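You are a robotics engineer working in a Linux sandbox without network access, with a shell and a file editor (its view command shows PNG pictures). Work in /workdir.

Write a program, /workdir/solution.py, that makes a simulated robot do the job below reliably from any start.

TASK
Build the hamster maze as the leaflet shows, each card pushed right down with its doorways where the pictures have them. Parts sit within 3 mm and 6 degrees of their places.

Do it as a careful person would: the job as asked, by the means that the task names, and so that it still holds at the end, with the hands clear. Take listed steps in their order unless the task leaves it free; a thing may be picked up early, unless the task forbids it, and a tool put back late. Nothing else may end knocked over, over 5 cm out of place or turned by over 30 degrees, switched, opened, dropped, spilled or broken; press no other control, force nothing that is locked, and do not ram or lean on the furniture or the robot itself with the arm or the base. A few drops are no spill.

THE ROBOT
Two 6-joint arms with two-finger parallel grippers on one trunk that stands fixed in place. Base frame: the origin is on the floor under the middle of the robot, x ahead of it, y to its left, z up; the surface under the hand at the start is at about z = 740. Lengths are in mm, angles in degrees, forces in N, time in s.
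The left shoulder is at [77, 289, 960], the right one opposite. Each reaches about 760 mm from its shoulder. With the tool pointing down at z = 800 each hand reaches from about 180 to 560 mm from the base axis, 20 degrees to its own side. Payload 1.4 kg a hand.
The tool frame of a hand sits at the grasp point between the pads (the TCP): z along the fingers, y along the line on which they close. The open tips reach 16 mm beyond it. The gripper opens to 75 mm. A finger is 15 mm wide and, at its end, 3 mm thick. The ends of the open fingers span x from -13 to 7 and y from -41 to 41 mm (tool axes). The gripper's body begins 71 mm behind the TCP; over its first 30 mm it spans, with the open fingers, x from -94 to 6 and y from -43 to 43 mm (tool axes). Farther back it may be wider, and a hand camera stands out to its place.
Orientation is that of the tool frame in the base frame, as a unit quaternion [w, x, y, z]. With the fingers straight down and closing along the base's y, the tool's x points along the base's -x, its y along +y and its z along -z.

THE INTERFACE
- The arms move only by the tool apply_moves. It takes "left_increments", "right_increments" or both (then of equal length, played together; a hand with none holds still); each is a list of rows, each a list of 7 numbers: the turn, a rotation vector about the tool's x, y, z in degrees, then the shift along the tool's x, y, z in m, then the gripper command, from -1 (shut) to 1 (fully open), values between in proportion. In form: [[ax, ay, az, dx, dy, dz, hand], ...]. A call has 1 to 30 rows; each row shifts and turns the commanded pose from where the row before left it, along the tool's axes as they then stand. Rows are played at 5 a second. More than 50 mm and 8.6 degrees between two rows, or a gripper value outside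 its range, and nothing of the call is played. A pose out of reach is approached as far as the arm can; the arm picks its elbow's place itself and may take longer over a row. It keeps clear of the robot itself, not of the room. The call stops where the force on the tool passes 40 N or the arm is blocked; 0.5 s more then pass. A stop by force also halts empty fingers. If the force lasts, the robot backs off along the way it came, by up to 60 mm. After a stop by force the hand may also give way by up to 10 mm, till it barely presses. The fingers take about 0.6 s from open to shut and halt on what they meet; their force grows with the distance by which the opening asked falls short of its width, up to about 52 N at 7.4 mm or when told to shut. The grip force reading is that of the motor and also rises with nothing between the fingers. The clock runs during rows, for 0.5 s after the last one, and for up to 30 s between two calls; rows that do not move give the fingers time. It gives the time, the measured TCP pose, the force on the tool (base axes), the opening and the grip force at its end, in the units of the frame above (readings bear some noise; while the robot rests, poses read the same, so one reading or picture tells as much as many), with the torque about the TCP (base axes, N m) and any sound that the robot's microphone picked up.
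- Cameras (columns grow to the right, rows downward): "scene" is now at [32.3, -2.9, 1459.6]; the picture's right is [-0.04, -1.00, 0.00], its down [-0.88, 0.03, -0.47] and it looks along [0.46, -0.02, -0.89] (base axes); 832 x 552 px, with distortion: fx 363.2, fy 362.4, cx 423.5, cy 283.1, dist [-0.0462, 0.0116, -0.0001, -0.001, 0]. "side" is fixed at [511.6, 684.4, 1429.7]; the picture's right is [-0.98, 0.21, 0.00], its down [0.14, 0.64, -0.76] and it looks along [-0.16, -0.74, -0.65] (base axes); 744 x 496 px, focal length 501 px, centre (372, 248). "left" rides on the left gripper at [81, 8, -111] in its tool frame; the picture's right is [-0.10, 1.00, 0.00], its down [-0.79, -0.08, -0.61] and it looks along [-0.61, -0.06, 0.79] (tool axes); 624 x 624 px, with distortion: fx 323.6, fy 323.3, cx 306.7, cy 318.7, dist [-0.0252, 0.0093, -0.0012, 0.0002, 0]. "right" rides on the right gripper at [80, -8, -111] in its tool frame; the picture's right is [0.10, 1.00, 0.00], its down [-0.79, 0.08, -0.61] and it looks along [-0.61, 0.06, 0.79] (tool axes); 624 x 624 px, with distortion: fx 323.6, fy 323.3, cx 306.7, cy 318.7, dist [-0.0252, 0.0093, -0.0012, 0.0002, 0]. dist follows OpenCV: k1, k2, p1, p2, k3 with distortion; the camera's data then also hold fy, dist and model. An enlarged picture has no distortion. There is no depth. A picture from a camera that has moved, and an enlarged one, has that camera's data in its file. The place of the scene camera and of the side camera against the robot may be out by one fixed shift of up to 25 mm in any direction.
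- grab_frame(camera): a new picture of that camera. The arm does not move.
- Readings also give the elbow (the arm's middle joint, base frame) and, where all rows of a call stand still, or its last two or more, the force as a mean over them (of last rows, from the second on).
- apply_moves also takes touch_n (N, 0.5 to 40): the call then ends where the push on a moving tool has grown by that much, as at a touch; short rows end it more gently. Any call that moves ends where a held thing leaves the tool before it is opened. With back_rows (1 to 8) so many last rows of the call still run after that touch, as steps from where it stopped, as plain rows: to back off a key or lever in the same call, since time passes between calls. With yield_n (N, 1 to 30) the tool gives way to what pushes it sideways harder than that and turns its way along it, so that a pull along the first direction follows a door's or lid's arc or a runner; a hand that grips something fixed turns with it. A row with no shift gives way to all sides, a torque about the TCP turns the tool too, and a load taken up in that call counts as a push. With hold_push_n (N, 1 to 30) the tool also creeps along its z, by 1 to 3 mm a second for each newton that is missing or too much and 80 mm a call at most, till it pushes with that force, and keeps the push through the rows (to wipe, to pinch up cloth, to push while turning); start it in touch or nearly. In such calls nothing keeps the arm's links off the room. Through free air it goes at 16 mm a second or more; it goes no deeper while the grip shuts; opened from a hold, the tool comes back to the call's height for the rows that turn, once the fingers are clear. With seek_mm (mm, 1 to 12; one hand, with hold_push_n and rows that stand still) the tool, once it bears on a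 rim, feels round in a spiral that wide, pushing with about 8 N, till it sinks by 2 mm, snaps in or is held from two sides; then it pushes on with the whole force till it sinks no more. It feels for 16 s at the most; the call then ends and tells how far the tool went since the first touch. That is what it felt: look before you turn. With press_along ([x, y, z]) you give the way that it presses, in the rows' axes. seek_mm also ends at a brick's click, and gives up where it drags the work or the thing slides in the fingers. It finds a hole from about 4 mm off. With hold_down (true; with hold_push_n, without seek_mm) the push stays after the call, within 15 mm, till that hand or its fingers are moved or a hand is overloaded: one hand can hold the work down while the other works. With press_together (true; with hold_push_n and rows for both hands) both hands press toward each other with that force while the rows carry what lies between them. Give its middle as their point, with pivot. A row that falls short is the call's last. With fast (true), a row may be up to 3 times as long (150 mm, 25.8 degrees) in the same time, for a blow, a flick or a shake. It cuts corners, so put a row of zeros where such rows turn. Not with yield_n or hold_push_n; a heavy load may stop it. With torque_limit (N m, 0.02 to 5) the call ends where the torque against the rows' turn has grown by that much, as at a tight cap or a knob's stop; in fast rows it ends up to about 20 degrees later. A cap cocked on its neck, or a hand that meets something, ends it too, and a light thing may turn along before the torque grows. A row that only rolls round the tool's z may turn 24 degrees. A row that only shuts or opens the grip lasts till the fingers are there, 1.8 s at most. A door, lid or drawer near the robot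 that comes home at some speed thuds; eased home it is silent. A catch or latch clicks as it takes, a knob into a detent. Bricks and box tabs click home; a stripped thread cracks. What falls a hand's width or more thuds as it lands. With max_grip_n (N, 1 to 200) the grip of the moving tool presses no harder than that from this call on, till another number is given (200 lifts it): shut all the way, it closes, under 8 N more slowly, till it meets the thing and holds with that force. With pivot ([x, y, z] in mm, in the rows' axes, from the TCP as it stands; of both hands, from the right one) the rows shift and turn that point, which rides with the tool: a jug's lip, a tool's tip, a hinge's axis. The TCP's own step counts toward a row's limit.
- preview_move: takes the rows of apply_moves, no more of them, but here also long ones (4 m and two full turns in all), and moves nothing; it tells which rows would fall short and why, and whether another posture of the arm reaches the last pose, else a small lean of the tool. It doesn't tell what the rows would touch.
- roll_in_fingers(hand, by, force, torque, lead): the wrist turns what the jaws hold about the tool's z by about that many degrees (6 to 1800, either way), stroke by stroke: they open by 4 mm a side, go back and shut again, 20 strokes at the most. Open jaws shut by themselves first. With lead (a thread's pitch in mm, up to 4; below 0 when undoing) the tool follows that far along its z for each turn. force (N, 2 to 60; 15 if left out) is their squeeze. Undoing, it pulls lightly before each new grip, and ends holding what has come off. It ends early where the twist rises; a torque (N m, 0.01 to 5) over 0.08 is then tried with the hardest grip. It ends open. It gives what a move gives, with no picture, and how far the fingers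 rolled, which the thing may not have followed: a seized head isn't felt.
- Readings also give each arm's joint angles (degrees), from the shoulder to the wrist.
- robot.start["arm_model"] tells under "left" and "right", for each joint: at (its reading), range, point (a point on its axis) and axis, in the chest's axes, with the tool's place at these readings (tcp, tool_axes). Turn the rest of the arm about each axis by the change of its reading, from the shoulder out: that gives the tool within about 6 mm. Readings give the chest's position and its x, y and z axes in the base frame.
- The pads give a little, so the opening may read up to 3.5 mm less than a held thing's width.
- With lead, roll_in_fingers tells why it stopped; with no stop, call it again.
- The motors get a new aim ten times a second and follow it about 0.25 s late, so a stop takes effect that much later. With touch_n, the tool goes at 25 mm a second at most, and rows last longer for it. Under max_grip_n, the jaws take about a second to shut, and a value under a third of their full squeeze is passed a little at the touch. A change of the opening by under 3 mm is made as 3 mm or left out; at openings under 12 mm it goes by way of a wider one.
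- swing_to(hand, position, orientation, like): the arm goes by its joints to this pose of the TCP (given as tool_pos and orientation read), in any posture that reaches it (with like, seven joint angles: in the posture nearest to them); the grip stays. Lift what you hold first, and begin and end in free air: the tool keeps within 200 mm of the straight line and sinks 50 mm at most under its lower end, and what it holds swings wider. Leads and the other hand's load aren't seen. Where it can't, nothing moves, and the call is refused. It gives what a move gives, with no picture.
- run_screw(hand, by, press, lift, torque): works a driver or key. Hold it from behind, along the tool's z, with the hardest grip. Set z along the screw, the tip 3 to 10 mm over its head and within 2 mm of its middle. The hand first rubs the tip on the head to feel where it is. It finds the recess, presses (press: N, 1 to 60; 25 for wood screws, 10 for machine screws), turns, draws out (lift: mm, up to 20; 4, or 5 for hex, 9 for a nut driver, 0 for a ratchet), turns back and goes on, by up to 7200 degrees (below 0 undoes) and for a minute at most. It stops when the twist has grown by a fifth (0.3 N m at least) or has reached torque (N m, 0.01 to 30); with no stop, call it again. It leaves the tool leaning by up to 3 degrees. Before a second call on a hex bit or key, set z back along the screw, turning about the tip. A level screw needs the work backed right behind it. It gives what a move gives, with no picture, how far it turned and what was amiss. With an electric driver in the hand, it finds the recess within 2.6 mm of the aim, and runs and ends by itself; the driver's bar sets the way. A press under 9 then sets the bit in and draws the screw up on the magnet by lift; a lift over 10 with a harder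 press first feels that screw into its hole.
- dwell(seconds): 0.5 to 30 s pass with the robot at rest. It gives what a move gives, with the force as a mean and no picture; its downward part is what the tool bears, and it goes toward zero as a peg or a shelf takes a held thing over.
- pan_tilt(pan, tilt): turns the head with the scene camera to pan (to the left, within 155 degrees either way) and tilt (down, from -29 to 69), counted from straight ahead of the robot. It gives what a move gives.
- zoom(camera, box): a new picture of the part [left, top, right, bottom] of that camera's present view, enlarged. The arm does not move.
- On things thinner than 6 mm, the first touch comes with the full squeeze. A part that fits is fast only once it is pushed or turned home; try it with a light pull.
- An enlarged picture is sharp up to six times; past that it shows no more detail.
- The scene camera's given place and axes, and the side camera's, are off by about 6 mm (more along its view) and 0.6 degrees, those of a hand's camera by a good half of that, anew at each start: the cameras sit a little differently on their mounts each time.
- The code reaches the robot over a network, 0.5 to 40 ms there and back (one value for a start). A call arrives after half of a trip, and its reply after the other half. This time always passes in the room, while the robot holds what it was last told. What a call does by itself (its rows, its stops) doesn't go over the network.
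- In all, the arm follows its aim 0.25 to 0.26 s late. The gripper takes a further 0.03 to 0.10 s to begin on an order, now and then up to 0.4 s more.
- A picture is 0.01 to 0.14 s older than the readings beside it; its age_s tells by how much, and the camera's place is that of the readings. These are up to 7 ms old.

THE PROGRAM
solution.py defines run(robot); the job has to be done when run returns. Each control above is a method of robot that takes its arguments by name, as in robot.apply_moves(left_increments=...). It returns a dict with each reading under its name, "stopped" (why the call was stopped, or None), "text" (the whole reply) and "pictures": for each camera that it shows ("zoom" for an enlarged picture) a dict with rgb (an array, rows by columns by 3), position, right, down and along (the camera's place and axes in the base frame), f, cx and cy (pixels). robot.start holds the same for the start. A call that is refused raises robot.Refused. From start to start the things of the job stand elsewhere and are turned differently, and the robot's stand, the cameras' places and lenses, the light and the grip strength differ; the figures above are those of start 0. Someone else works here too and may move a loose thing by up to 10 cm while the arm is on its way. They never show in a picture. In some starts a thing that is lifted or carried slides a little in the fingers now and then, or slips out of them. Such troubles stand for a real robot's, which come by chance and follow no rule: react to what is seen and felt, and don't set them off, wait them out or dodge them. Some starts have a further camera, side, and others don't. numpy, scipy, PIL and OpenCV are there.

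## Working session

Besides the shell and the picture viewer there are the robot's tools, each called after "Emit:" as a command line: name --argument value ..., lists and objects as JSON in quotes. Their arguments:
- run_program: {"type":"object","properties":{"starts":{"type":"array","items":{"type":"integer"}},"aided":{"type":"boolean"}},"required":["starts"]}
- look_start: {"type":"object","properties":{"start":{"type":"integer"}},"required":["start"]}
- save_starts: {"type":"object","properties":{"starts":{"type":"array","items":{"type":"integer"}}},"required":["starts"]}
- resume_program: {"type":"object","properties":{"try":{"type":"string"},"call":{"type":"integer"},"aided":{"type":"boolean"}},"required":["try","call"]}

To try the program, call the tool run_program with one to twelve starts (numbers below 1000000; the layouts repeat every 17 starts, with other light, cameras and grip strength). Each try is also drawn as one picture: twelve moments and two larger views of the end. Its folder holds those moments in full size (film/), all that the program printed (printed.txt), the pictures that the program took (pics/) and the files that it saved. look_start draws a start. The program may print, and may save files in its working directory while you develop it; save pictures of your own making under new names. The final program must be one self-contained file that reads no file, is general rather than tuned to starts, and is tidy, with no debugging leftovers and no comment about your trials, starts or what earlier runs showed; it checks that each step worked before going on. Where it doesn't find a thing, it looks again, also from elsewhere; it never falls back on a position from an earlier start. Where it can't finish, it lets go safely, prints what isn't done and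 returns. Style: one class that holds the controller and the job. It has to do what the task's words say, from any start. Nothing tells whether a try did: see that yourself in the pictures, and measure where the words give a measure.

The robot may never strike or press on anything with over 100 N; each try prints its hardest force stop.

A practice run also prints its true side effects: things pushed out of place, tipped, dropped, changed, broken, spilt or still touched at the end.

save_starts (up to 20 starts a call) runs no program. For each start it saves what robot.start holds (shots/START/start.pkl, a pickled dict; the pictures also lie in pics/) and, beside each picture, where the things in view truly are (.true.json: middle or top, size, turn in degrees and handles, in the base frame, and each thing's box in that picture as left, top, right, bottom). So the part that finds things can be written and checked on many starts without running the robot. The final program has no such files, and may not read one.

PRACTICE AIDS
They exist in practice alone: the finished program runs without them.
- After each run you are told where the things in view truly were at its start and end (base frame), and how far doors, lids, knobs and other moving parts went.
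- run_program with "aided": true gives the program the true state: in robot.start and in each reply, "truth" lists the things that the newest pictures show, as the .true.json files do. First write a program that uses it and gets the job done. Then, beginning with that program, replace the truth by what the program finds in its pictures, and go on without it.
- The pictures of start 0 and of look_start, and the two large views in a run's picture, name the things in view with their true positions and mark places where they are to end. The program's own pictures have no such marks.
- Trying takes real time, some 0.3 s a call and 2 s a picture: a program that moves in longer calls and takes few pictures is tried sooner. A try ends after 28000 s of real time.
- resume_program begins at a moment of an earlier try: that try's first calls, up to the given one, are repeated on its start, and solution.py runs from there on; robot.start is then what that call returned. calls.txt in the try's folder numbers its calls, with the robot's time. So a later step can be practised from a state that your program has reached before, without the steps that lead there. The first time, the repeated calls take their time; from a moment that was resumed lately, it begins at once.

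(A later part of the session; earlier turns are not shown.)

Emit:
run_program --starts '[61,62,63,64,65,66]' --aided true

```text
start 61: the program ran to its end; ended at 1453 s after 901 calls; force stops 0; side effects: none; picture: runs/039_start61/film.png
truly, at the start (base frame, mm): striped hurdle middle [491.0, 527.0, 749.0], turned -158.0 degrees; striped hurdle middle [226.0, 480.0, 766.0], turned 140.0 degrees; purple treat cup middle [208.0, 423.0, 751.0], turned 103.0 degrees; blue maze card middle [388.0, 300.0, 785.0], turned 0.0 degrees; yellow maze card middle [388.0, 362.0, 785.0], turned 0.0 degrees; pink maze card middle [408.0, -122.0, 785.0], turned 0.0 degrees; white maze card middle [408.0, -174.0, 785.0], turned 0.0 degrees; orange maze card middle [408.0, -70.0, 785.0], turned 0.0 degrees; green start gate middle [448.0, -235.0, 795.0], turned -90.0 degrees; red goal gate middle [373.0, -235.0, 795.0], turned -90.0 degrees; black maze flag middle [473.0, 436.0, 814.0], turned -90.0 degrees; maze base middle [373.0, 110.0, 788.0], turned -90.0 degrees; hamster maze kit board middle [373.0, 110.0, 758.0], turned -90.0 degrees; hamster maze leaflet middle [676.0, 123.0, 873.0], turned -90.0 degrees
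truly, at the end (base frame, mm): striped hurdle middle [373.0, 203.0, 772.0], turned -90.0 degrees; striped hurdle middle [373.0, 17.0, 772.0], turned 88.0 degrees; purple treat cup middle [436.0, 16.0, 774.0], turned -30.0 degrees; blue maze card middle [343.0, 110.0, 791.0], turned -90.0 degrees; yellow maze card middle [405.0, 110.0, 791.0], turned -90.0 degrees; pink maze card middle [373.0, 172.0, 791.0], turned 0.0 degrees; white maze card middle [373.0, 110.0, 791.0], turned 0.0 degrees; orange maze card middle [374.0, 48.0, 791.0], turned 0.0 degrees; green start gate middle [275.0, 203.0, 801.0], turned -90.0 degrees; red goal gate middle [471.0, 17.0, 801.0], turned -90.0 degrees; black maze flag middle [477.0, 61.0, 820.0], turned -94.0 degrees; mini soy flask middle [751.0, 315.0, 1435.0], turned -90.0 degrees
The maze is built.
real 1834 cpu 295 {'apply_moves': 788, 'dwell': 323, 'grab_frame': 122, 'pan_tilt': 19, 'zoom': 54, 'swing_to': 63}

start 62: the program ran to its end; ended at 1292 s after 866 calls; force stops 0; side effects: none; picture: runs/039_start62/film.png
truly, at the start (base frame, mm): striped hurdle middle [390.0, 333.0, 766.0], turned 47.0 degrees; striped hurdle middle [338.0, 326.0, 766.0], turned 121.0 degrees; purple treat cup middle [298.0, 57.0, 755.0], turned 86.0 degrees; blue maze card middle [488.0, 150.0, 785.0], turned 0.0 degrees; yellow maze card middle [488.0, 212.0, 785.0], turned 0.0 degrees; pink maze card middle [508.0, -272.0, 785.0], turned 0.0 degrees; white maze card middle [508.0, -324.0, 785.0], turned 0.0 degrees; orange maze card middle [508.0, -220.0, 785.0], turned 0.0 degrees; green start gate middle [548.0, -385.0, 795.0], turned -90.0 degrees; red goal gate middle [473.0, -385.0, 795.0], turned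 -90.0 degrees; black maze flag middle [573.0, 287.0, 814.0], turned -90.0 degrees
truly, at the end (base frame, mm): striped hurdle middle [473.0, 54.0, 772.0], turned -89.0 degrees; striped hurdle middle [474.0, -133.0, 772.0], turned 90.0 degrees; purple treat cup middle [534.0, -133.0, 774.0], turned -75.0 degrees; blue maze card middle [442.0, -40.0, 791.0], turned -90.0 degrees; yellow maze card middle [504.0, -40.0, 791.0], turned -90.0 degrees; pink maze card middle [473.0, 22.0, 791.0], turned 0.0 degrees; white maze card middle [473.0, -40.0, 791.0], turned 0.0 degrees; orange maze card middle [473.0, -102.0, 791.0], turned 0.0 degrees; green start gate middle [374.0, 53.0, 801.0], turned -90.0 degrees; red goal gate middle [571.0, -133.0, 801.0], turned -90.0 degrees; black maze flag middle [578.0, -89.0, 820.0], turned -90.0 degrees
The maze is built.
real 1542 cpu 175 {'apply_moves': 685, 'dwell': 314, 'grab_frame': 115, 'pan_tilt': 15, 'zoom': 36, 'swing_to': 67}

start 63: the program ran to its end; ended at 1242 s after 844 calls; force stops 0; side effects: none; picture: runs/039_start63/film.png
truly, at the start (base frame, mm): striped hurdle middle [225.0, 449.0, 766.0], turned 103.0 degrees; striped hurdle middle [377.0, 564.0, 746.0], turned 9.0 degrees; purple treat cup middle [236.0, 567.0, 755.0], turned 2.0 degrees; blue maze card middle [388.0, 350.0, 785.0], turned 0.0 degrees; yellow maze card middle [388.0, 412.0, 785.0], turned 0.0 degrees; pink maze card middle [408.0, -72.0, 785.0], turned 0.0 degrees; white maze card middle [408.0, -124.0, 785.0], turned 0.0 degrees; orange maze card middle [408.0, -20.0, 785.0], turned 0.0 degrees; green start gate middle [448.0, -185.0, 795.0], turned -90.0 degrees; red goal gate middle [373.0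, -185.0, 795.0], turned -90.0 degrees; black maze flag middle [473.0, 487.0, 814.0], turned -90.0 degrees; maze base middle [373.0, 160.0, 788.0], turned -90.0 degrees; hamster maze kit board middle [373.0, 160.0, 758.0], turned -90.0 degrees
truly, at the end (base frame, mm): striped hurdle middle [373.0, 253.0, 772.0], turned -90.0 degrees; striped hurdle middle [373.0, 68.0, 772.0], turned 91.0 degrees; purple treat cup middle [434.0, 68.0, 774.0], turned -71.0 degrees; blue maze card middle [342.0, 160.0, 791.0], turned -90.0 degrees; yellow maze card middle [404.0, 160.0, 791.0], turned -90.0 degrees; pink maze card middle [373.0, 222.0, 791.0], turned 0.0 degrees; white maze card middle [373.0, 160.0, 791.0], turned 0.0 degrees; orange maze card middle [373.0, 98.0, 791.0], turned 0.0 degrees; green start gate middle [275.0, 254.0, 801.0], turned -90.0 degrees; red goal gate middle [471.0, 67.0, 801.0], turned -90.0 degrees; black maze flag middle [478.0, 111.0, 820.0], turned -91.0 degrees
The maze is built.
real 1546 cpu 172 {'apply_moves': 671, 'dwell': 316, 'grab_frame': 118, 'pan_tilt': 17, 'zoom': 34, 'swing_to': 69}

start 64: the program ran to its end; ended at 1745 s after 1290 calls; force stops 0; side effects: none; picture: runs/039_start64/film.png
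truly, at the start (base frame, mm): striped hurdle middle [275.0, 299.0, 766.0], turned -56.0 degrees; striped hurdle middle [369.0, 470.0, 749.0], turned -35.0 degrees; purple treat cup middle [406.0, 421.0, 768.0], turned -103.0 degrees; blue maze card middle [438.0, 250.0, 785.0], turned 0.0 degrees; yellow maze card middle [438.0, 312.0, 785.0], turned 0.0 degrees; pink maze card middle [458.0, -172.0, 785.0], turned 0.0 degrees; white maze card middle [458.0, -224.0, 785.0], turned 0.0 degrees; orange maze card middle [458.0, -120.0, 785.0], turned 0.0 degrees; green start gate middle [498.0, -285.0, 795.0], turned -90.0 degrees; red goal gate middle [423.0, -285.0, 795.0], turned -90.0 degrees; black maze flag middle [523.0, 386.0, 814.0], turned -90.0 degrees
truly, at the end (base frame, mm): striped hurdle middle [424.0, -32.0, 772.0], turned -89.0 degrees; striped hurdle middle [423.0, 154.0, 772.0], turned 90.0 degrees; purple treat cup middle [484.0, -32.0, 774.0], turned 59.0 degrees; blue maze card middle [393.0, 60.0, 791.0], turned -90.0 degrees; yellow maze card middle [455.0, 60.0, 791.0], turned -90.0 degrees; pink maze card middle [424.0, 123.0, 791.0], turned 0.0 degrees; white maze card middle [424.0, 61.0, 791.0], turned 0.0 degrees; orange maze card middle [423.0, -2.0, 791.0], turned 0.0 degrees; green start gate middle [325.0, 153.0, 801.0], turned -90.0 degrees; red goal gate middle [521.0, -32.0, 801.0], turned -90.0 degrees; black maze flag middle [529.0, 11.0, 820.0], turned -88.0 degrees; mini soy flask middle [801.0, 265.0, 1435.0], turned -90.0 degrees
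The maze is built.
real 2142 cpu 269 {'apply_moves': 862, 'dwell': 462, 'grab_frame': 159, 'pan_tilt': 49, 'zoom': 123, 'swing_to': 97}

start 65: the program ran to its end; ended at 1085 s after 771 calls; force stops 0; side effects: none; picture: runs/039_start65/film.png
truly, at the start (base frame, mm): striped hurdle middle [358.0, 427.0, 766.0], turned -61.0 degrees; striped hurdle middle [289.0, 284.0, 766.0], turned -112.0 degrees; purple treat cup middle [482.0, 519.0, 751.0], turned -179.0 degrees; blue maze card middle [438.0, 300.0, 785.0], turned 0.0 degrees; yellow maze card middle [438.0, 362.0, 785.0], turned 0.0 degrees; pink maze card middle [458.0, -122.0, 785.0], turned 0.0 degrees; white maze card middle [458.0, -174.0, 785.0], turned 0.0 degrees; orange maze card middle [458.0, -70.0, 785.0], turned 0.0 degrees; green start gate middle [498.0, -235.0, 795.0], turned -90.0 degrees; red goal gate middle [423.0, -235.0, 795.0], turned -90.0 degrees; black maze flag middle [523.0, 437.0, 814.0], turned -90.0 degrees
truly, at the end (base frame, mm): striped hurdle middle [423.0, 17.0, 772.0], turned -90.0 degrees; striped hurdle middle [423.0, 203.0, 772.0], turned -90.0 degrees; purple treat cup middle [486.0, 17.0, 774.0], turned -174.0 degrees; blue maze card middle [393.0, 110.0, 791.0], turned -90.0 degrees; yellow maze card middle [455.0, 110.0, 791.0], turned -90.0 degrees; pink maze card middle [423.0, 172.0, 791.0], turned 0.0 degrees; white maze card middle [424.0, 110.0, 791.0], turned 0.0 degrees; orange maze card middle [424.0, 48.0, 791.0], turned 0.0 degrees; green start gate middle [325.0, 203.0, 801.0], turned -90.0 degrees; red goal gate middle [521.0, 17.0, 801.0], turned -90.0 degrees; black maze flag middle [528.0, 60.0, 820.0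], turned -89.0 degrees; mini soy flask middle [801.0, 315.0, 1435.0], turned -90.0 degrees
The maze is built.
real 1349 cpu 126 {'apply_moves': 591, 'dwell': 311, 'grab_frame': 102, 'pan_tilt': 14, 'zoom': 27, 'swing_to': 71}

start 66: the program ran to its end; ended at 1085 s after 773 calls; force stops 0; side effects: none; picture: runs/039_start66/film.png
truly, at the start (base frame, mm): striped hurdle middle [491.0, 527.0, 766.0], turned -106.0 degrees; striped hurdle middle [345.0, 540.0, 766.0], turned -5.0 degrees; purple treat cup middle [346.0, 470.0, 768.0], turned -33.0 degrees; blue maze card middle [438.0, 350.0, 785.0], turned 0.0 degrees; yellow maze card middle [438.0, 412.0, 785.0], turned 0.0 degrees; pink maze card middle [458.0, -72.0, 785.0], turned 0.0 degrees; white maze card middle [458.0, -124.0, 785.0], turned 0.0 degrees; orange maze card middle [458.0, -20.0, 785.0], turned 0.0 degrees; green start gate middle [498.0, -185.0, 795.0], turned -90.0 degrees; red goal gate middle [423.0, -185.0, 795.0], turned -90.0 degrees; black maze flag middle [523.0, 487.0, 814.0], turned -90.0 degrees; maze base middle [423.0, 160.0, 788.0], turned -90.0 degrees; hamster maze kit board middle [423.0, 160.0, 758.0], turned -90.0 degrees
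truly, at the end (base frame, mm): striped hurdle middle [423.0, 253.0, 772.0], turned 90.0 degrees; striped hurdle middle [423.0, 67.0, 772.0], turned -89.0 degrees; purple treat cup middle [486.0, 67.0, 774.0], turned -43.0 degrees; blue maze card middle [392.0, 160.0, 791.0], turned -90.0 degrees; yellow maze card middle [454.0, 160.0, 791.0], turned -90.0 degrees; pink maze card middle [423.0, 222.0, 791.0], turned 0.0 degrees; white maze card middle [423.0, 160.0, 791.0], turned 0.0 degrees; orange maze card middle [424.0, 98.0, 791.0], turned 0.0 degrees; green start gate middle [325.0, 253.0, 801.0], turned -90.0 degrees; red goal gate middle [521.0, 67.0, 801.0], turned -90.0 degrees; black maze flag middle [527.0, 110.0, 820.0], turned -92.0 degrees; maze base middle [423.0, 160.0, 788.0], turned -90.0 degrees
The maze is built.
real 1267 cpu 93 {'apply_moves': 580, 'dwell': 302, 'grab_frame': 102, 'pan_tilt': 14, 'zoom': 27, 'swing_to': 70}
```

```bash
cd /workdir; for s in 61 62 63 64 65 66; do echo "== $s"; ./Q $s | grep -v "^$" | grep -v "^[0-9]* [a-z]* \(card \|gate \)\?\(left\|right\) [0-9.]* IN True $" | cut -c1-170; done; wc -l /tmp/mc.txt; awk '{c=$(NF-1); if (c=="inf" || c+0>40) print}' /tmp/mc.txt; pgrep -f t75
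```

```text
== 61
26 purple cup left 17.0 SLID@53 SLID@57 set set
74 purple cup right 4.9 IN True 0.19
145 right hurdle left 4.1 IN True 0.3
215 left hurdle left 34.6 set
274 left hurdle left 17.9 set
320 left hurdle left 1.7 IN True 0.38
559 white card right 3.2 SLID@592 IN True 
== 62
26 purple cup right 16.6 set
82 purple cup right 8.5 set
127 purple cup right 3.6 IN True 0.25
183 right hurdle left 10.1 IN True 0.48
264 left hurdle left 3.3 IN True 0.42
== 63
27 purple cup left 15.5 set
71 purple cup left 8.6 SLID@105 SLID@125 C@125 IN True 0.29
159 right hurdle left 22.8 set
207 right hurdle left 3.5 IN True 0.48
272 left hurdle left 2.0 IN True 0.16
== 64
26 purple cup left 9.8 SLID@63 IN False 7.38
153 purple cup left 19.9
   !!  158 SETBACK the purple cup is not where it was
287 purple cup right 3.4 SLID@321 C@346 C@377 C@402 C@420 C@438 C@457 C@477 set
   !!  494 SETBACK the purple cup has not gone into its seat
501 purple cup right 3.1 IN True 0.38
560 right hurdle left 8.0 IN True 0.24
635 left hurdle left 3.6 IN True 0.3
819 pink card right 5.4 C@854 IN True 
894 white card right 2.6 C@985 IN True 
== 65
27 purple cup left 11.8 IN True 0.52
90 right hurdle left 3.9 IN True 0.32
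152 left hurdle left 2.4 IN True 0.38
== 66
26 purple cup left 9.8 IN True 0.48
93 right hurdle left 3.5 IN True 0.19
158 left hurdle left 3.7 IN True 0.27
300 /tmp/mc.txt
9 373 160 purpl -172 103 -2 yaw 26 tilt 88 cost 153.9 26s
9 373 160 right -169 245 -11 yaw 116 tilt 90 cost 48.0 19s
13 373 160 left  172 243 -8 yaw 44 tilt 180 cost 41.0 13s
20 373 10 left  -173 394 -8 yaw 160 tilt 180 cost 43.3 17s
55 473 110 left  176 141 -8 yaw -122 tilt 180 cost 40.3 11s
82 423 110 left  -168 225 -8 yaw 73 tilt 180 cost 41.1 9s
94 373 160 left  169 339 -8 yaw 106 tilt 180 cost 43.2 10s
```

```bash
cd /workdir && ls && wc -l src/*.py && ./Q 64 | head -150
```

```text
L
Q
S
build.py
dev
mont.py
pics
runs
shots
solution.py
src
src_ctx10
src_ctx3
src_ctx5
src_ctx7
src_ctx8
src_ctx9
src_ok1
start0
tab.py
   155 src/a_geometry.py
   268 src/b_model.py
   383 src/c_vision.py
    96 src/d_arm.py
   284 src/e_parts.py
   195 src/f_class.py
   329 src/g_see.py
   287 src/h_job.py
     4 src/y_run.py
  2001 total

26 purple cup left 9.8 SLID@63 IN False 7.38
153 purple cup left 19.9
   !!  158 SETBACK the purple cup is not where it was

287 purple cup right 3.4 SLID@321 C@346 C@377 C@402 C@420 C@438 C@457 C@477 set
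   !!  494 SETBACK the purple cup has not gone into its seat

501 purple cup right 3.1 IN True 0.38
560 right hurdle left 8.0 IN True 0.24
635 left hurdle left 3.6 IN True 0.3
693 blue card left 1.4 IN True 
753 yellow card left 1.7 IN True 
819 pink card right 5.4 C@854 IN True 
894 white card right 2.6 C@985 IN True 
1019 orange card right 1.7 IN True 
1086 green gate right 4.2 IN True 
1150 red gate right 6.0 IN True 
1225 flag left 7.9 IN True 
```

```bash
cd /workdir && cat src/a_geometry.py src/b_model.py
```

```text
"""Builds the hamster maze of the leaflet with a two-armed robot.

Lengths are in mm and angles in degrees; a pose is a 4 x 4 matrix. The kit's frame lies on the
board under the middle of the maze, x away from the robot, y to its left, z up. The joint readings
miss the true hand by some degrees, so every fine move is aimed by fitting the kit's edges in
the hand's own picture.
"""
import itertools
from types import SimpleNamespace as Bag

import cv2
import numpy as np
from scipy.spatial.transform import Rotation

# ---------------------------------------------------------------- poses


def turn(vector):
    """Rotation matrix of a rotation vector in degrees."""
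    return cv2.Rodrigues(np.radians(np.asarray(vector, float)))[0]


def turn_vector(matrix):
    return np.degrees(Rotation.from_matrix(matrix[:3, :3]).as_rotvec())


def pose(position=(0, 0, 0), rotation=None):
    result = np.eye(4)
    result[:3, 3] = position
    if rotation is not None:
        result[:3, :3] = rotation
    return result


def shift(x=0.0, y=0.0, z=0.0):
    return pose((x, y, z))


def spin(axis, angle):
    """Pose turned about the x, y or z axis (0, 1, 2); an array of angles gives as many poses."""
    c, s = np.cos(np.radians(angle)), np.sin(np.radians(angle))
    i, j = (axis + 1) % 3, (axis + 2) % 3
    result = np.zeros(np.shape(angle) + (4, 4)) + np.eye(4)
    result[..., i, i], result[..., i, j], result[..., j, i], result[..., j, j] = c, -s, s, c
    return result


def inv(frame):
    return pose(-frame[:3, 3] @ frame[:3, :3], frame[:3, :3].T)


def apply(frame, points):
    return np.asarray(points, float) @ frame[:3, :3].T + frame[:3, 3]


def nudge(step):
    """Pose of a six-vector: shift, then rotation vector."""
    return pose(step[:3], turn(step[3:]))


def gap(frame, other):
    """Six-vector that leads from one pose to the other, in the axes of the first."""
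    between = inv(frame) @ other
    return np.r_[between[:3, 3], turn_vector(between)]


def blend(frame, other, share):
    return frame @ nudge(gap(frame, other) * share)


def size(vector):
    return float(np.linalg.norm(vector))


def unit(vector):
    return np.asarray(vector, float) / np.maximum(np.linalg.norm(vector, axis=-1, keepdims=True), 1e-9)


def heading(frame):
    return np.degrees(np.arctan2(frame[1, 0], frame[0, 0]))


# ---------------------------------------------------------------- the arms

SIDES = {"left": 1, "right": -1}
DOWN = spin(1, 180)
JOINT_LOW = np.array([-148.0, -88, 2, -88, 2, -118])
JOINT_HIGH = np.array([173.0, 118, 175, 88, 178, 118])
UPPER_ARM, FOREARM, FOREARM_RISE, WRIST_DROP = 264.0, 245.0, 60.0, 74.0
WRIST = np.array([-44.0, 0, -166.3])


def links(hand, joints):
    """Poses of the six links, each with its origin on its joint, and of the tool."""
    side, joints = SIDES[hand], np.moveaxis(joints, -1, 0)
    frames = [shift(60, 300 * side, 960) @ spin(2, -side * joints[0])]
    frames.append(frames[-1] @ shift(20) @ spin(1, joints[1]))
    frames.append(frames[-1] @ shift(z=UPPER_ARM) @ spin(1, joints[2] - 90))
    frames.append(frames[-1] @ shift(FOREARM, 0, FOREARM_RISE) @ spin(1, joints[3] - 90))
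    frames.append(frames[-1] @ shift(z=-WRIST_DROP) @ spin(0, side * (joints[4] - 90)))
    frames.append(frames[-1] @ spin(2, side * joints[5]))
    frames.append(frames[-1] @ pose(WRIST) @ DOWN)
    return frames


def forward(hand, joints):
    return links(hand, joints)[-1]


def inverse(hand, tool):
    """Joint angles for tool poses (any leading shape) and the reach that is left over, in mm."""
    side = SIDES[hand]
    axes = tool[..., :3, :3] @ DOWN[:3, :3]
    wrist = tool[..., :3, 3] - axes @ WRIST - [60, 300 * side, 960]
    azimuth = np.arctan2(wrist[..., 1], wrist[..., 0])
    c, s = np.cos(azimuth)[..., None], np.sin(azimuth)[..., None]
    outward = c * axes[..., 0, :] + s * axes[..., 1, :]
    across = c * axes[..., 1, :] - s * axes[..., 0, :]
    pitch = np.arctan2(outward[..., 2], axes[..., 2, 2])
    sway = np.arcsin(np.clip(-across[..., 2], -1, 1))
    roll = np.arctan2(across[..., 0], across[..., 1])
    out = np.hypot(wrist[..., 0], wrist[..., 1]) - 20 + WRIST_DROP * np.sin(pitch)
    up = wrist[..., 2] + WRIST_DROP * np.cos(pitch)
    fore, span = np.hypot(FOREARM, FOREARM_RISE), np.hypot(out, up)
    bend = np.arccos(np.clip((span**2 - UPPER_ARM**2 - fore**2) / (2 * UPPER_ARM * fore), -1, 1))
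    shoulder = np.arctan2(out, up) - np.arctan2(fore * np.sin(bend), UPPER_ARM + fore * np.cos(bend))
    elbow = bend + np.arctan2(FOREARM_RISE, FOREARM)
    angles = [-side * azimuth, shoulder, elbow, pitch + np.pi - shoulder - elbow,
              np.pi / 2 + side * sway, side * roll]
    return np.degrees(np.stack(angles, -1)), UPPER_ARM + fore - span


def spare_reach(elbow):
    """Reach that is left at an angle of the elbow, in mm."""
    fore, bend = np.hypot(FOREARM, FOREARM_RISE), np.radians(elbow) - np.arctan2(FOREARM_RISE, FOREARM)
    return np.sign(bend) * (UPPER_ARM + fore - np.sqrt(UPPER_ARM**2 + fore**2 + 2 * UPPER_ARM * fore * np.cos(bend)))


def reading_pose(reply, hand):
    w, *vector = reply[hand + "_orientation"]
    return pose(reply[hand + "_tool_pos"], Rotation.from_quat([*vector, w]).as_matrix())


def slopes_of(function, values):
    """How a pose changes, in its own axes, with each of the values that it is made from."""
    here = function(values)
    return np.transpose([gap(here, function(values + 0.01 * axis)) / 0.01 for axis in np.eye(len(values))])


def reading_joints(reply, hand):
    """The joint angles as they are read, made finer by the reading of the tool's pose."""
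    joints, trust = np.delete(reply[hand + "_joint angles"], 2), np.repeat([0.22, 0.4], 3)
    slopes = slopes_of(lambda values: forward(hand, values), joints) * trust[:, None]
    miss = gap(forward(hand, joints), reading_pose(reply, hand)) * trust
    return joints + np.linalg.solve(slopes.T @ slopes + np.eye(6), slopes.T @ miss)

# ---------------------------------------------------------------- shapes
# A shape has boxes (middles, axes, halves), which hide and block, and edge samples (points, runs,
# radii), which are looked for in pictures. A sample with a radius lies on a cylinder's outline.


def shape(boxes=(), lines=(), spacing=4.0):
    """boxes: (corner, opposite corner[, pose]); lines: (start, end[, radius])."""
    middles, axes, halves, points, runs, radii = [], [], [], [], [], []
    for low, high, *frame in boxes:
        frame = frame[0] if frame else np.eye(4)
        middles.append(apply(frame, np.add(low, high) / 2))
        axes.append(frame[:3, :3])
        halves.append(np.abs(np.subtract(high, low)) / 2)
    for start, end, *radius in lines:
        run = np.subtract(end, start)
        count = max(1, round(size(run) / spacing))
        points.extend(start + np.outer((np.arange(count) + 0.5) / count, run))
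        runs.extend([unit(run)] * count)
        radii.extend((radius or [0]) * count)
    return Bag(middles=np.reshape(middles, (-1, 3)), axes=np.reshape(axes, (-1, 3, 3)),
               halves=np.reshape(halves, (-1, 3)), points=np.reshape(points, (-1, 3)),
               runs=np.reshape(runs, (-1, 3)), radii=np.array(radii, float))


def moved(frame, body):
    return Bag(middles=apply(frame, body.middles), axes=frame[:3, :3] @ body.axes, halves=body.halves,
               points=apply(frame, body.points), runs=body.runs @ frame[:3, :3].T, radii=body.radii)


def joined(bodies):
    bodies = [shape(), *bodies]
    return Bag(**{key: np.concatenate([vars(body)[key] for body in bodies]) for key in vars(bodies[0])})


def solid(body):
    """A shape without its edges."""
    return Bag(**{**vars(shape()), "middles": body.middles, "axes": body.axes, "halves": body.halves})


def chain(corners):
    return list(zip(corners, corners[1:]))


def rectangle(x0, x1, y0, y1, z):
    return chain([(x0, y0, z), (x1, y0, z), (x1, y1, z), (x0, y1, z), (x0, y0, z)])


def circle(x, y, radius, z, count=24):
    angles = np.linspace(0, 2 * np.pi, count + 1)
    return chain([(x + radius * np.cos(a), y + radius * np.sin(a), z) for a in angles])


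def block_lines(low, high):
    (x0, y0, z0), (x1, y1, z1) = low, high
    uprights = [((x, y, z0), (x, y, z1)) for x in (x0, x1) for y in (y0, y1)]
    return rectangle(x0, x1, y0, y1, z0) + rectangle(x0, x1, y0, y1, z1) + uprights


def blocks(boxes):
    return shape(boxes, [line for box in boxes for line in block_lines(*box)])


def post(x, y, radius, z0, z1):
    """An upright cylinder: boxes within it, and its outline."""
    a, b = radius * np.cos(np.radians(15)), radius * np.sin(np.radians(15))
    boxes = [((-a, -b, z0), (a, b, z1), shift(x, y) @ spin(2, angle)) for angle in range(0, 180, 30)]
    return shape(boxes, [((x, y, z0), (x, y, z1), side * radius) for side in (1, -1)], 3)


FLOOR, WALL_TOP, RACK_TOP, TABLE = 6.0, 62.0, 10.5, -17.0
RACK_TILTS = (0, -4.5, 4.5)
SOCKET = (104.5, -30.0)
RING = (62.0, -93.0)


def maze_shape():
    boxes = [((-114, -127, 0), (114, 127, FLOOR))]
    lines = rectangle(-95.6, 95.6, -126.6, 126.6, WALL_TOP) + rectangle(-91.5, 91.5, -122.4, 122.4, WALL_TOP)
    lines += rectangle(-91, 91, -122, 122, FLOOR) + block_lines(*boxes[0])
    lines += circle(*RING, 19.15, 9.55) + circle(*RING, 16.65, 9.55)
    lines += circle(*SOCKET, 8.2, 33.5, 12) + circle(*SOCKET, 5.6, 33.5, 12)
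    rails = []
    for s in (1, -1):
        boxes += [((s * 91, -127, FLOOR), (s * 96, 127, WALL_TOP)), ((-96, s * 122, FLOOR), (96, s * 127, WALL_TOP))]
        lines += rectangle(-10, 10, s * 67, s * 119, 9.55) + rectangle(-6.7, 6.7, s * 70.3, s * 115.7, 9.55)
        for t in (1, -1):
            ribs = [((s * 91, y + t * 2.35, FLOOR), (s * 85, y + t * 6.45, 55)) for y in (-62, 0, 62)]
            ribs += [((x + t * 2.35, s * 122, FLOOR), (x + t * 6.45, s * 116, 55)) for x in (-31, 31)]
            lines += [line for rib in ribs for line in block_lines(*rib)[8:]]
            for y in (-62, 0, 62):
                lines += rectangle(s * 91, s * 85, y + t * 4.1, y + t * 6.45, 60)
            for x in (-31, 31):
                lines += rectangle(x + t * 4.1, x + t * 6.45, s * 122, s * 116, 60)
            boxes += [(low, (*high[:2], 60)) for low, high in ribs]
            boxes += [((t * 6.7, s * 67, FLOOR), (t * 10, s * 119, 9.55)),
                      ((-10, s * 93 + t * 22.7, FLOOR), (10, s * 93 + t * 26, 9.55)),
                      ((s * 96, t * 25 - s * 93, FLOOR), (s * 101, t * 30 - s * 93, 54))]
            rails.append(((s * 101, t * 19.5 - s * 93, FLOOR), (s * 105, t * 30 - s * 93, 54)))
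    return joined([shape(boxes, lines), blocks(rails), post(*SOCKET, 8.2, FLOOR, 33.5)])


def board_shape():
    boxes = []
    for s in (1, -1):
        boxes += [((s * 114.7, -24, 0), (s * 126.5, 24, 9.6)), ((-24, s * 127.7, 0), (24, s * 139.4, 9.6))]
        boxes += [((-100, y + s * 2.4, 0), (130, y + s * 7.4, 10.5)) for y in (190, 252)]
        boxes += [((-50, y + s * 2.4, 0), (120, y + s * 7.4, 10.5)) for y in (-180, -232, -284)]
        boxes += [((x + s * 2.4, -365, 0), (x + s * 7.4, -325, 10.5)) for x in (0, 75)]
    lines = rectangle(-150, 150, -390, 390, 0) + rectangle(-150, 150, -390, 390, TABLE)
    lines += rectangle(-145, -127, 250, 370, 0) + circle(100, 345, 10.4, 20.2, 12)
    return joined([shape([((-150, -390, TABLE), (150, 390, 0))], lines), blocks(boxes), post(100, 345, 10.4, 0, 20.2)])


def card_shape(half, height, doors=(), top_slits=(), low_slits=()):
    """A card with its origin in the middle of its lower edge, x along it and z up."""
    lower = [[(x - 18, 0)] + [(x - 18 * np.cos(a), 18 + 18 * np.sin(a)) for a in np.linspace(0, np.pi, 13)]
             + [(x + 18, 0)] for x in doors]
    lower += [[(x - 2.5, 0), (x - 2.5, 28.3), (x + 2.5, 28.3), (x + 2.5, 0)] for x in low_slits]
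    upper = [[(x + 4, height), (x + 2.5, height - 4), (x + 2.5, 27.5), (x - 2.5, 27.5), (x - 2.5, height - 4),
              (x - 4, height)] for x in sorted(top_slits, reverse=True)]
    corners = [(-half, 0), *sum(sorted(lower), []), (half, 0), (half, height), *sum(upper, []),
               (-half, height), (-half, 0)]
    lines = [line for y in (-2, 2) for line in chain([(x, y, z) for x, z in corners])]
    lines += [((x, -2, z), (x, 2, z)) for x in (-half, half) for z in (0, height)]
    return shape([((-half, -2, 0), (half, 2, height))], lines)


def hurdle_shape():
    half = [(5, 0), (6, 1.45), (6, 15.5), (4.1, 18)]
    profile = half + [(-y, z) for y, z in half[::-1]] + half[:1]
    lines = [line for x in (-22, 22) for line in chain([(x, y, z) for y, z in profile])]
    lines += [((-22, y, z), (22, y, z)) for y, z in profile[1:]]
    lines += [((x, y, 1.5), (x, y, 15.5)) for y in (-6.05, 6.05) for x in np.arange(-17.5, 18, 7)]
    boxes = [((-22, -y, low), (22, y, high)) for y, low, high in ((6, 1.45, 15.5), (5, 0, 16.8), (4.1, 0, 18))]
    return shape(boxes, lines, 2.5)


def cup_shape():
    lines = [line for radius, z in ((15.6, 22), (12.5, 21.7), (12, 3), (14.1, -0.1)) for line in circle(0, 0, radius, z, 36)]
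    wall = []
    for radius, low, high in ((14.95, 0.8, 8), (15.3, 8, 14.5), (15.6, 14.5, 22)):
        wall += [((12.8, -0.259 * radius, low), (0.966 * radius, 0.259 * radius, high), spin(2, a)) for a in range(0, 360, 30)]
        lines += [((0, 0, low), (0, 0, high), side * radius) for side in (1, -1)]
    return joined([shape(wall, lines, 3), solid(post(0, 0, 14.1, 0, 2.5))])


def flag_shape():
    pennant = shape([((4, -0.5, 93), (20, 0.5, 105)), ((20, -0.5, 98), (36, 0.5, 100))],
                    chain([(4, 0, 112), (40, 0, 99), (4, 0, 86)]), 1.5)
    return joined([post(0, 0, 4, 0, 115), pennant, shape(lines=circle(0, 0, 4, 0.3, 8) + circle(0, 0, 4, 115, 8))])


def leaflet_shape():
    """The leaflet on its easel as a stair of boxes, with its origin in the middle of its foot."""
    stair = [((152 * share + 1, -210, 0), (195, 210, 265 * (share + 0.05))) for share in np.arange(0, 1, 0.05)]
    return shape(stair + [((-10, -212, 0), (2, 212, 8))], chain([(0, -210, 1), (0, 210, 1), (152, 210, 265), (152, -210, 265), (0, -210, 1)]), 8)


# A finger's outline from its tip upward: z, x of its back, thickness. Its front lies at x = 7.
FINGER = np.array([(16, -5, 2.5), (8, -12, 4), (0, -19, 5.5), (-10, -29, 8.5), (-20, -39, 12), (-28, -48, 15.5),
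                   (-35, -57, 19), (-45, -77, 24), (-51, -94, 27), (-68, -94, 27)])
PALM = [((-94, -45, -87), (7, 45, -62)), ((-88, -32, -205), (-10, 32, -87))]
PLATFORM = ((-100, -425, 700), (162, 425, 872))
CAMERA_MOUNT = [((-14, -10, -128), (72, 10, -118)), ((70, -22, -138), (102, 22, -104))]


def hand_shape(width):
    boxes = [((back, s * width / 2, z0), (7, s * (width / 2 + thick), z1))
             for s in (1, -1) for (z0, _, _), (z1, back, thick) in zip(FINGER, FINGER[1:])]
    return shape(boxes + PALM)


def finger_outline(width):
    """The edges of the fingers that the hand's camera sees against the background."""
    front = [(5.9, 1.7, 15), (5.9, 3.35, 8), (6, 4.65, 0), (7.3, 5, -8), (7.55, 6.3, -16), (7.8, 10.3, -26),
             (7.8, 14.4, -36), (7.8, 18.6, -46)]
    back = [(-4, 0, 15), (-10.3, 0, 8), (-17.7, 0, 0), (-27.9, 0.65, -12), (-38.6, 1.35, -24), (-48, 1.75, -36)]
    tip = [(7, 0.3, 11.1), (7, 0.9, 11.1), (7, 1.5, 11.1)]
    return shape(lines=[line for s in (1, -1) for edge in (front, back, tip)
                        for line in chain([(x, s * (width / 2 + y), z) for x, y, z in edge])], spacing=2)


def finger_points(width):
    """Points along the edges of the fingers, in the tool's frame."""
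    lines = []
    for s in (1, -1):
        rings = [[(x, s * (width / 2 + depth), z) for x, depth in ((7, 0), (7, thick), (back, thick), (back, 0), (7, 0))]
                 for z, back, thick in FINGER]
        lines += [line for rail in list(zip(*rings))[:4] for line in chain(rail)]
        lines += chain(rings[0]) + [(ring[1], ring[2]) for ring in rings[1:-1:2]]
    return shape(lines=lines, spacing=3.8).points


def palm_points():
    """Points on the rest of the hand."""
    lines = [line for box in PALM + CAMERA_MOUNT for line in block_lines(*box)]
    lines += [((-94, y, -62), (7, y, -62)) for y in (-22, 0, 22)] + [((7, 0, -62), (7, 0, -118)), ((0, 0, -118), (102, 0, -104))]
    return np.vstack([shape(lines=lines, spacing=14).points, shape(lines=rectangle(-94, 7, -45, 45, -62), spacing=3.8).points])


def hand_corners(width):
    """The points of a hand that stand out most."""
    fingers = [(x, width / 2 + thick, z) for z, back, thick in FINGER[[0, 5, 8]] for x in (7, back)]
    rest = [(102, 18, -104), (72, 18, -104), (102, 20, -138), (40, 10, -118)]
    rest += [(x, 45, z) for x in (7, -18, -43, -68, -94) for z in (-62, -87)]
    return np.array([(x, s * y, z) for x, y, z in fingers + rest for s in (1, -1)])


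def arm_shape(hand, joints):
    frames = links(hand, joints)
    return shape([((-50, -50, -40), (50, 50, 310), frames[1]), ((-40, -45, -10), (290, 45, 105), frames[2]),
                  ((-45, -45, -110), (75, 45, 40), frames[3])] + [(*box, frames[6]) for box in CAMERA_MOUNT])


def distances(points, body):
    """Distance of each point from the nearest box of a shape."""
    over = np.abs(np.einsum("...ni,nij->...nj", points[..., None, :] - body.middles, body.axes)) - body.halves
    return np.linalg.norm(np.maximum(over, 0), axis=-1).min(-1)


def corners_of(body):
    signs = np.array(list(itertools.product((-1, 1), repeat=3)))
    return body.middles[:, None] + np.einsum("nij,nkj->nki", body.axes, signs * body.halves[:, None])


RELIEF_LOW, RELIEF_SIZE = np.array([-620, -800]), (1100, 1650)


def relief_of(body):
    """Height map of a shape over the table, a cell to the mm; keyed by how far it has been widened."""
    heights = np.full(RELIEF_SIZE, TABLE, np.float32)
    for corners in sorted(corners_of(body), key=lambda box: box[:, 2].max()):
        outline = cv2.convexHull(np.round((corners[:, :2] - RELIEF_LOW)[:, ::-1] * 16).astype(np.int32))
        cv2.fillConvexPoly(heights, outline, max(TABLE, corners[:, 2].max()), shift=4)
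    return {0: heights}


def headroom(relief, points, wide):
    """How far points lie above all that stands, with that made so many mm wider (or narrower)."""
    if wide not in relief:
        disc = cv2.getStructuringElement(cv2.MORPH_ELLIPSE, (2 * abs(wide) + 1,) * 2)
        relief[wide] = (cv2.dilate if wide > 0 else cv2.erode)(relief[0], disc)
    row, column = (np.clip(points[..., k] - RELIEF_LOW[k] + 0.5, 0, RELIEF_SIZE[k] - 1).astype(np.intp) for k in (0, 1))
    return points[..., 2] - relief[wide][row, column]


def carried(frames, points):
    """Points as each of many poses carries them."""
    return points @ np.swapaxes(frames[..., :3, :3], -1, -2) + frames[..., None, :3, 3]


def hidden(eye, points, body, grow=-0.15):
    """Which points a shape hides from the eye."""
    result = np.zeros(len(points), bool)
    if not len(points):
        return result
    rays, ahead = (points - eye).T, unit(points.mean(0) - eye)
    cone = np.arccos(np.clip(unit(rays.T) @ ahead, -1, 1)).max()
    share = (np.linalg.norm(body.halves, axis=1) + 2 * abs(grow)) / np.linalg.norm(body.middles - eye, axis=1)
    near = (share > 1) | (np.arccos(np.clip(unit(body.middles - eye) @ ahead, -1, 1)) < cone + np.arcsin(share.clip(0, 1)))
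    with np.errstate(divide="ignore", invalid="ignore"):
        for middle, axes, half in zip(body.middles[near], body.axes[near], body.halves[near] + grow):
            origin, slope = ((eye - middle) @ axes)[:, None], 1 / (axes.T @ rays)
            first, second = (-half[:, None] - origin) * slope, (half[:, None] - origin) * slope
            enter, leave = np.minimum(first, second).max(0), np.maximum(first, second).min(0)
            result |= (enter < leave) & (enter < 1) & (leave > 0)
    return result
```

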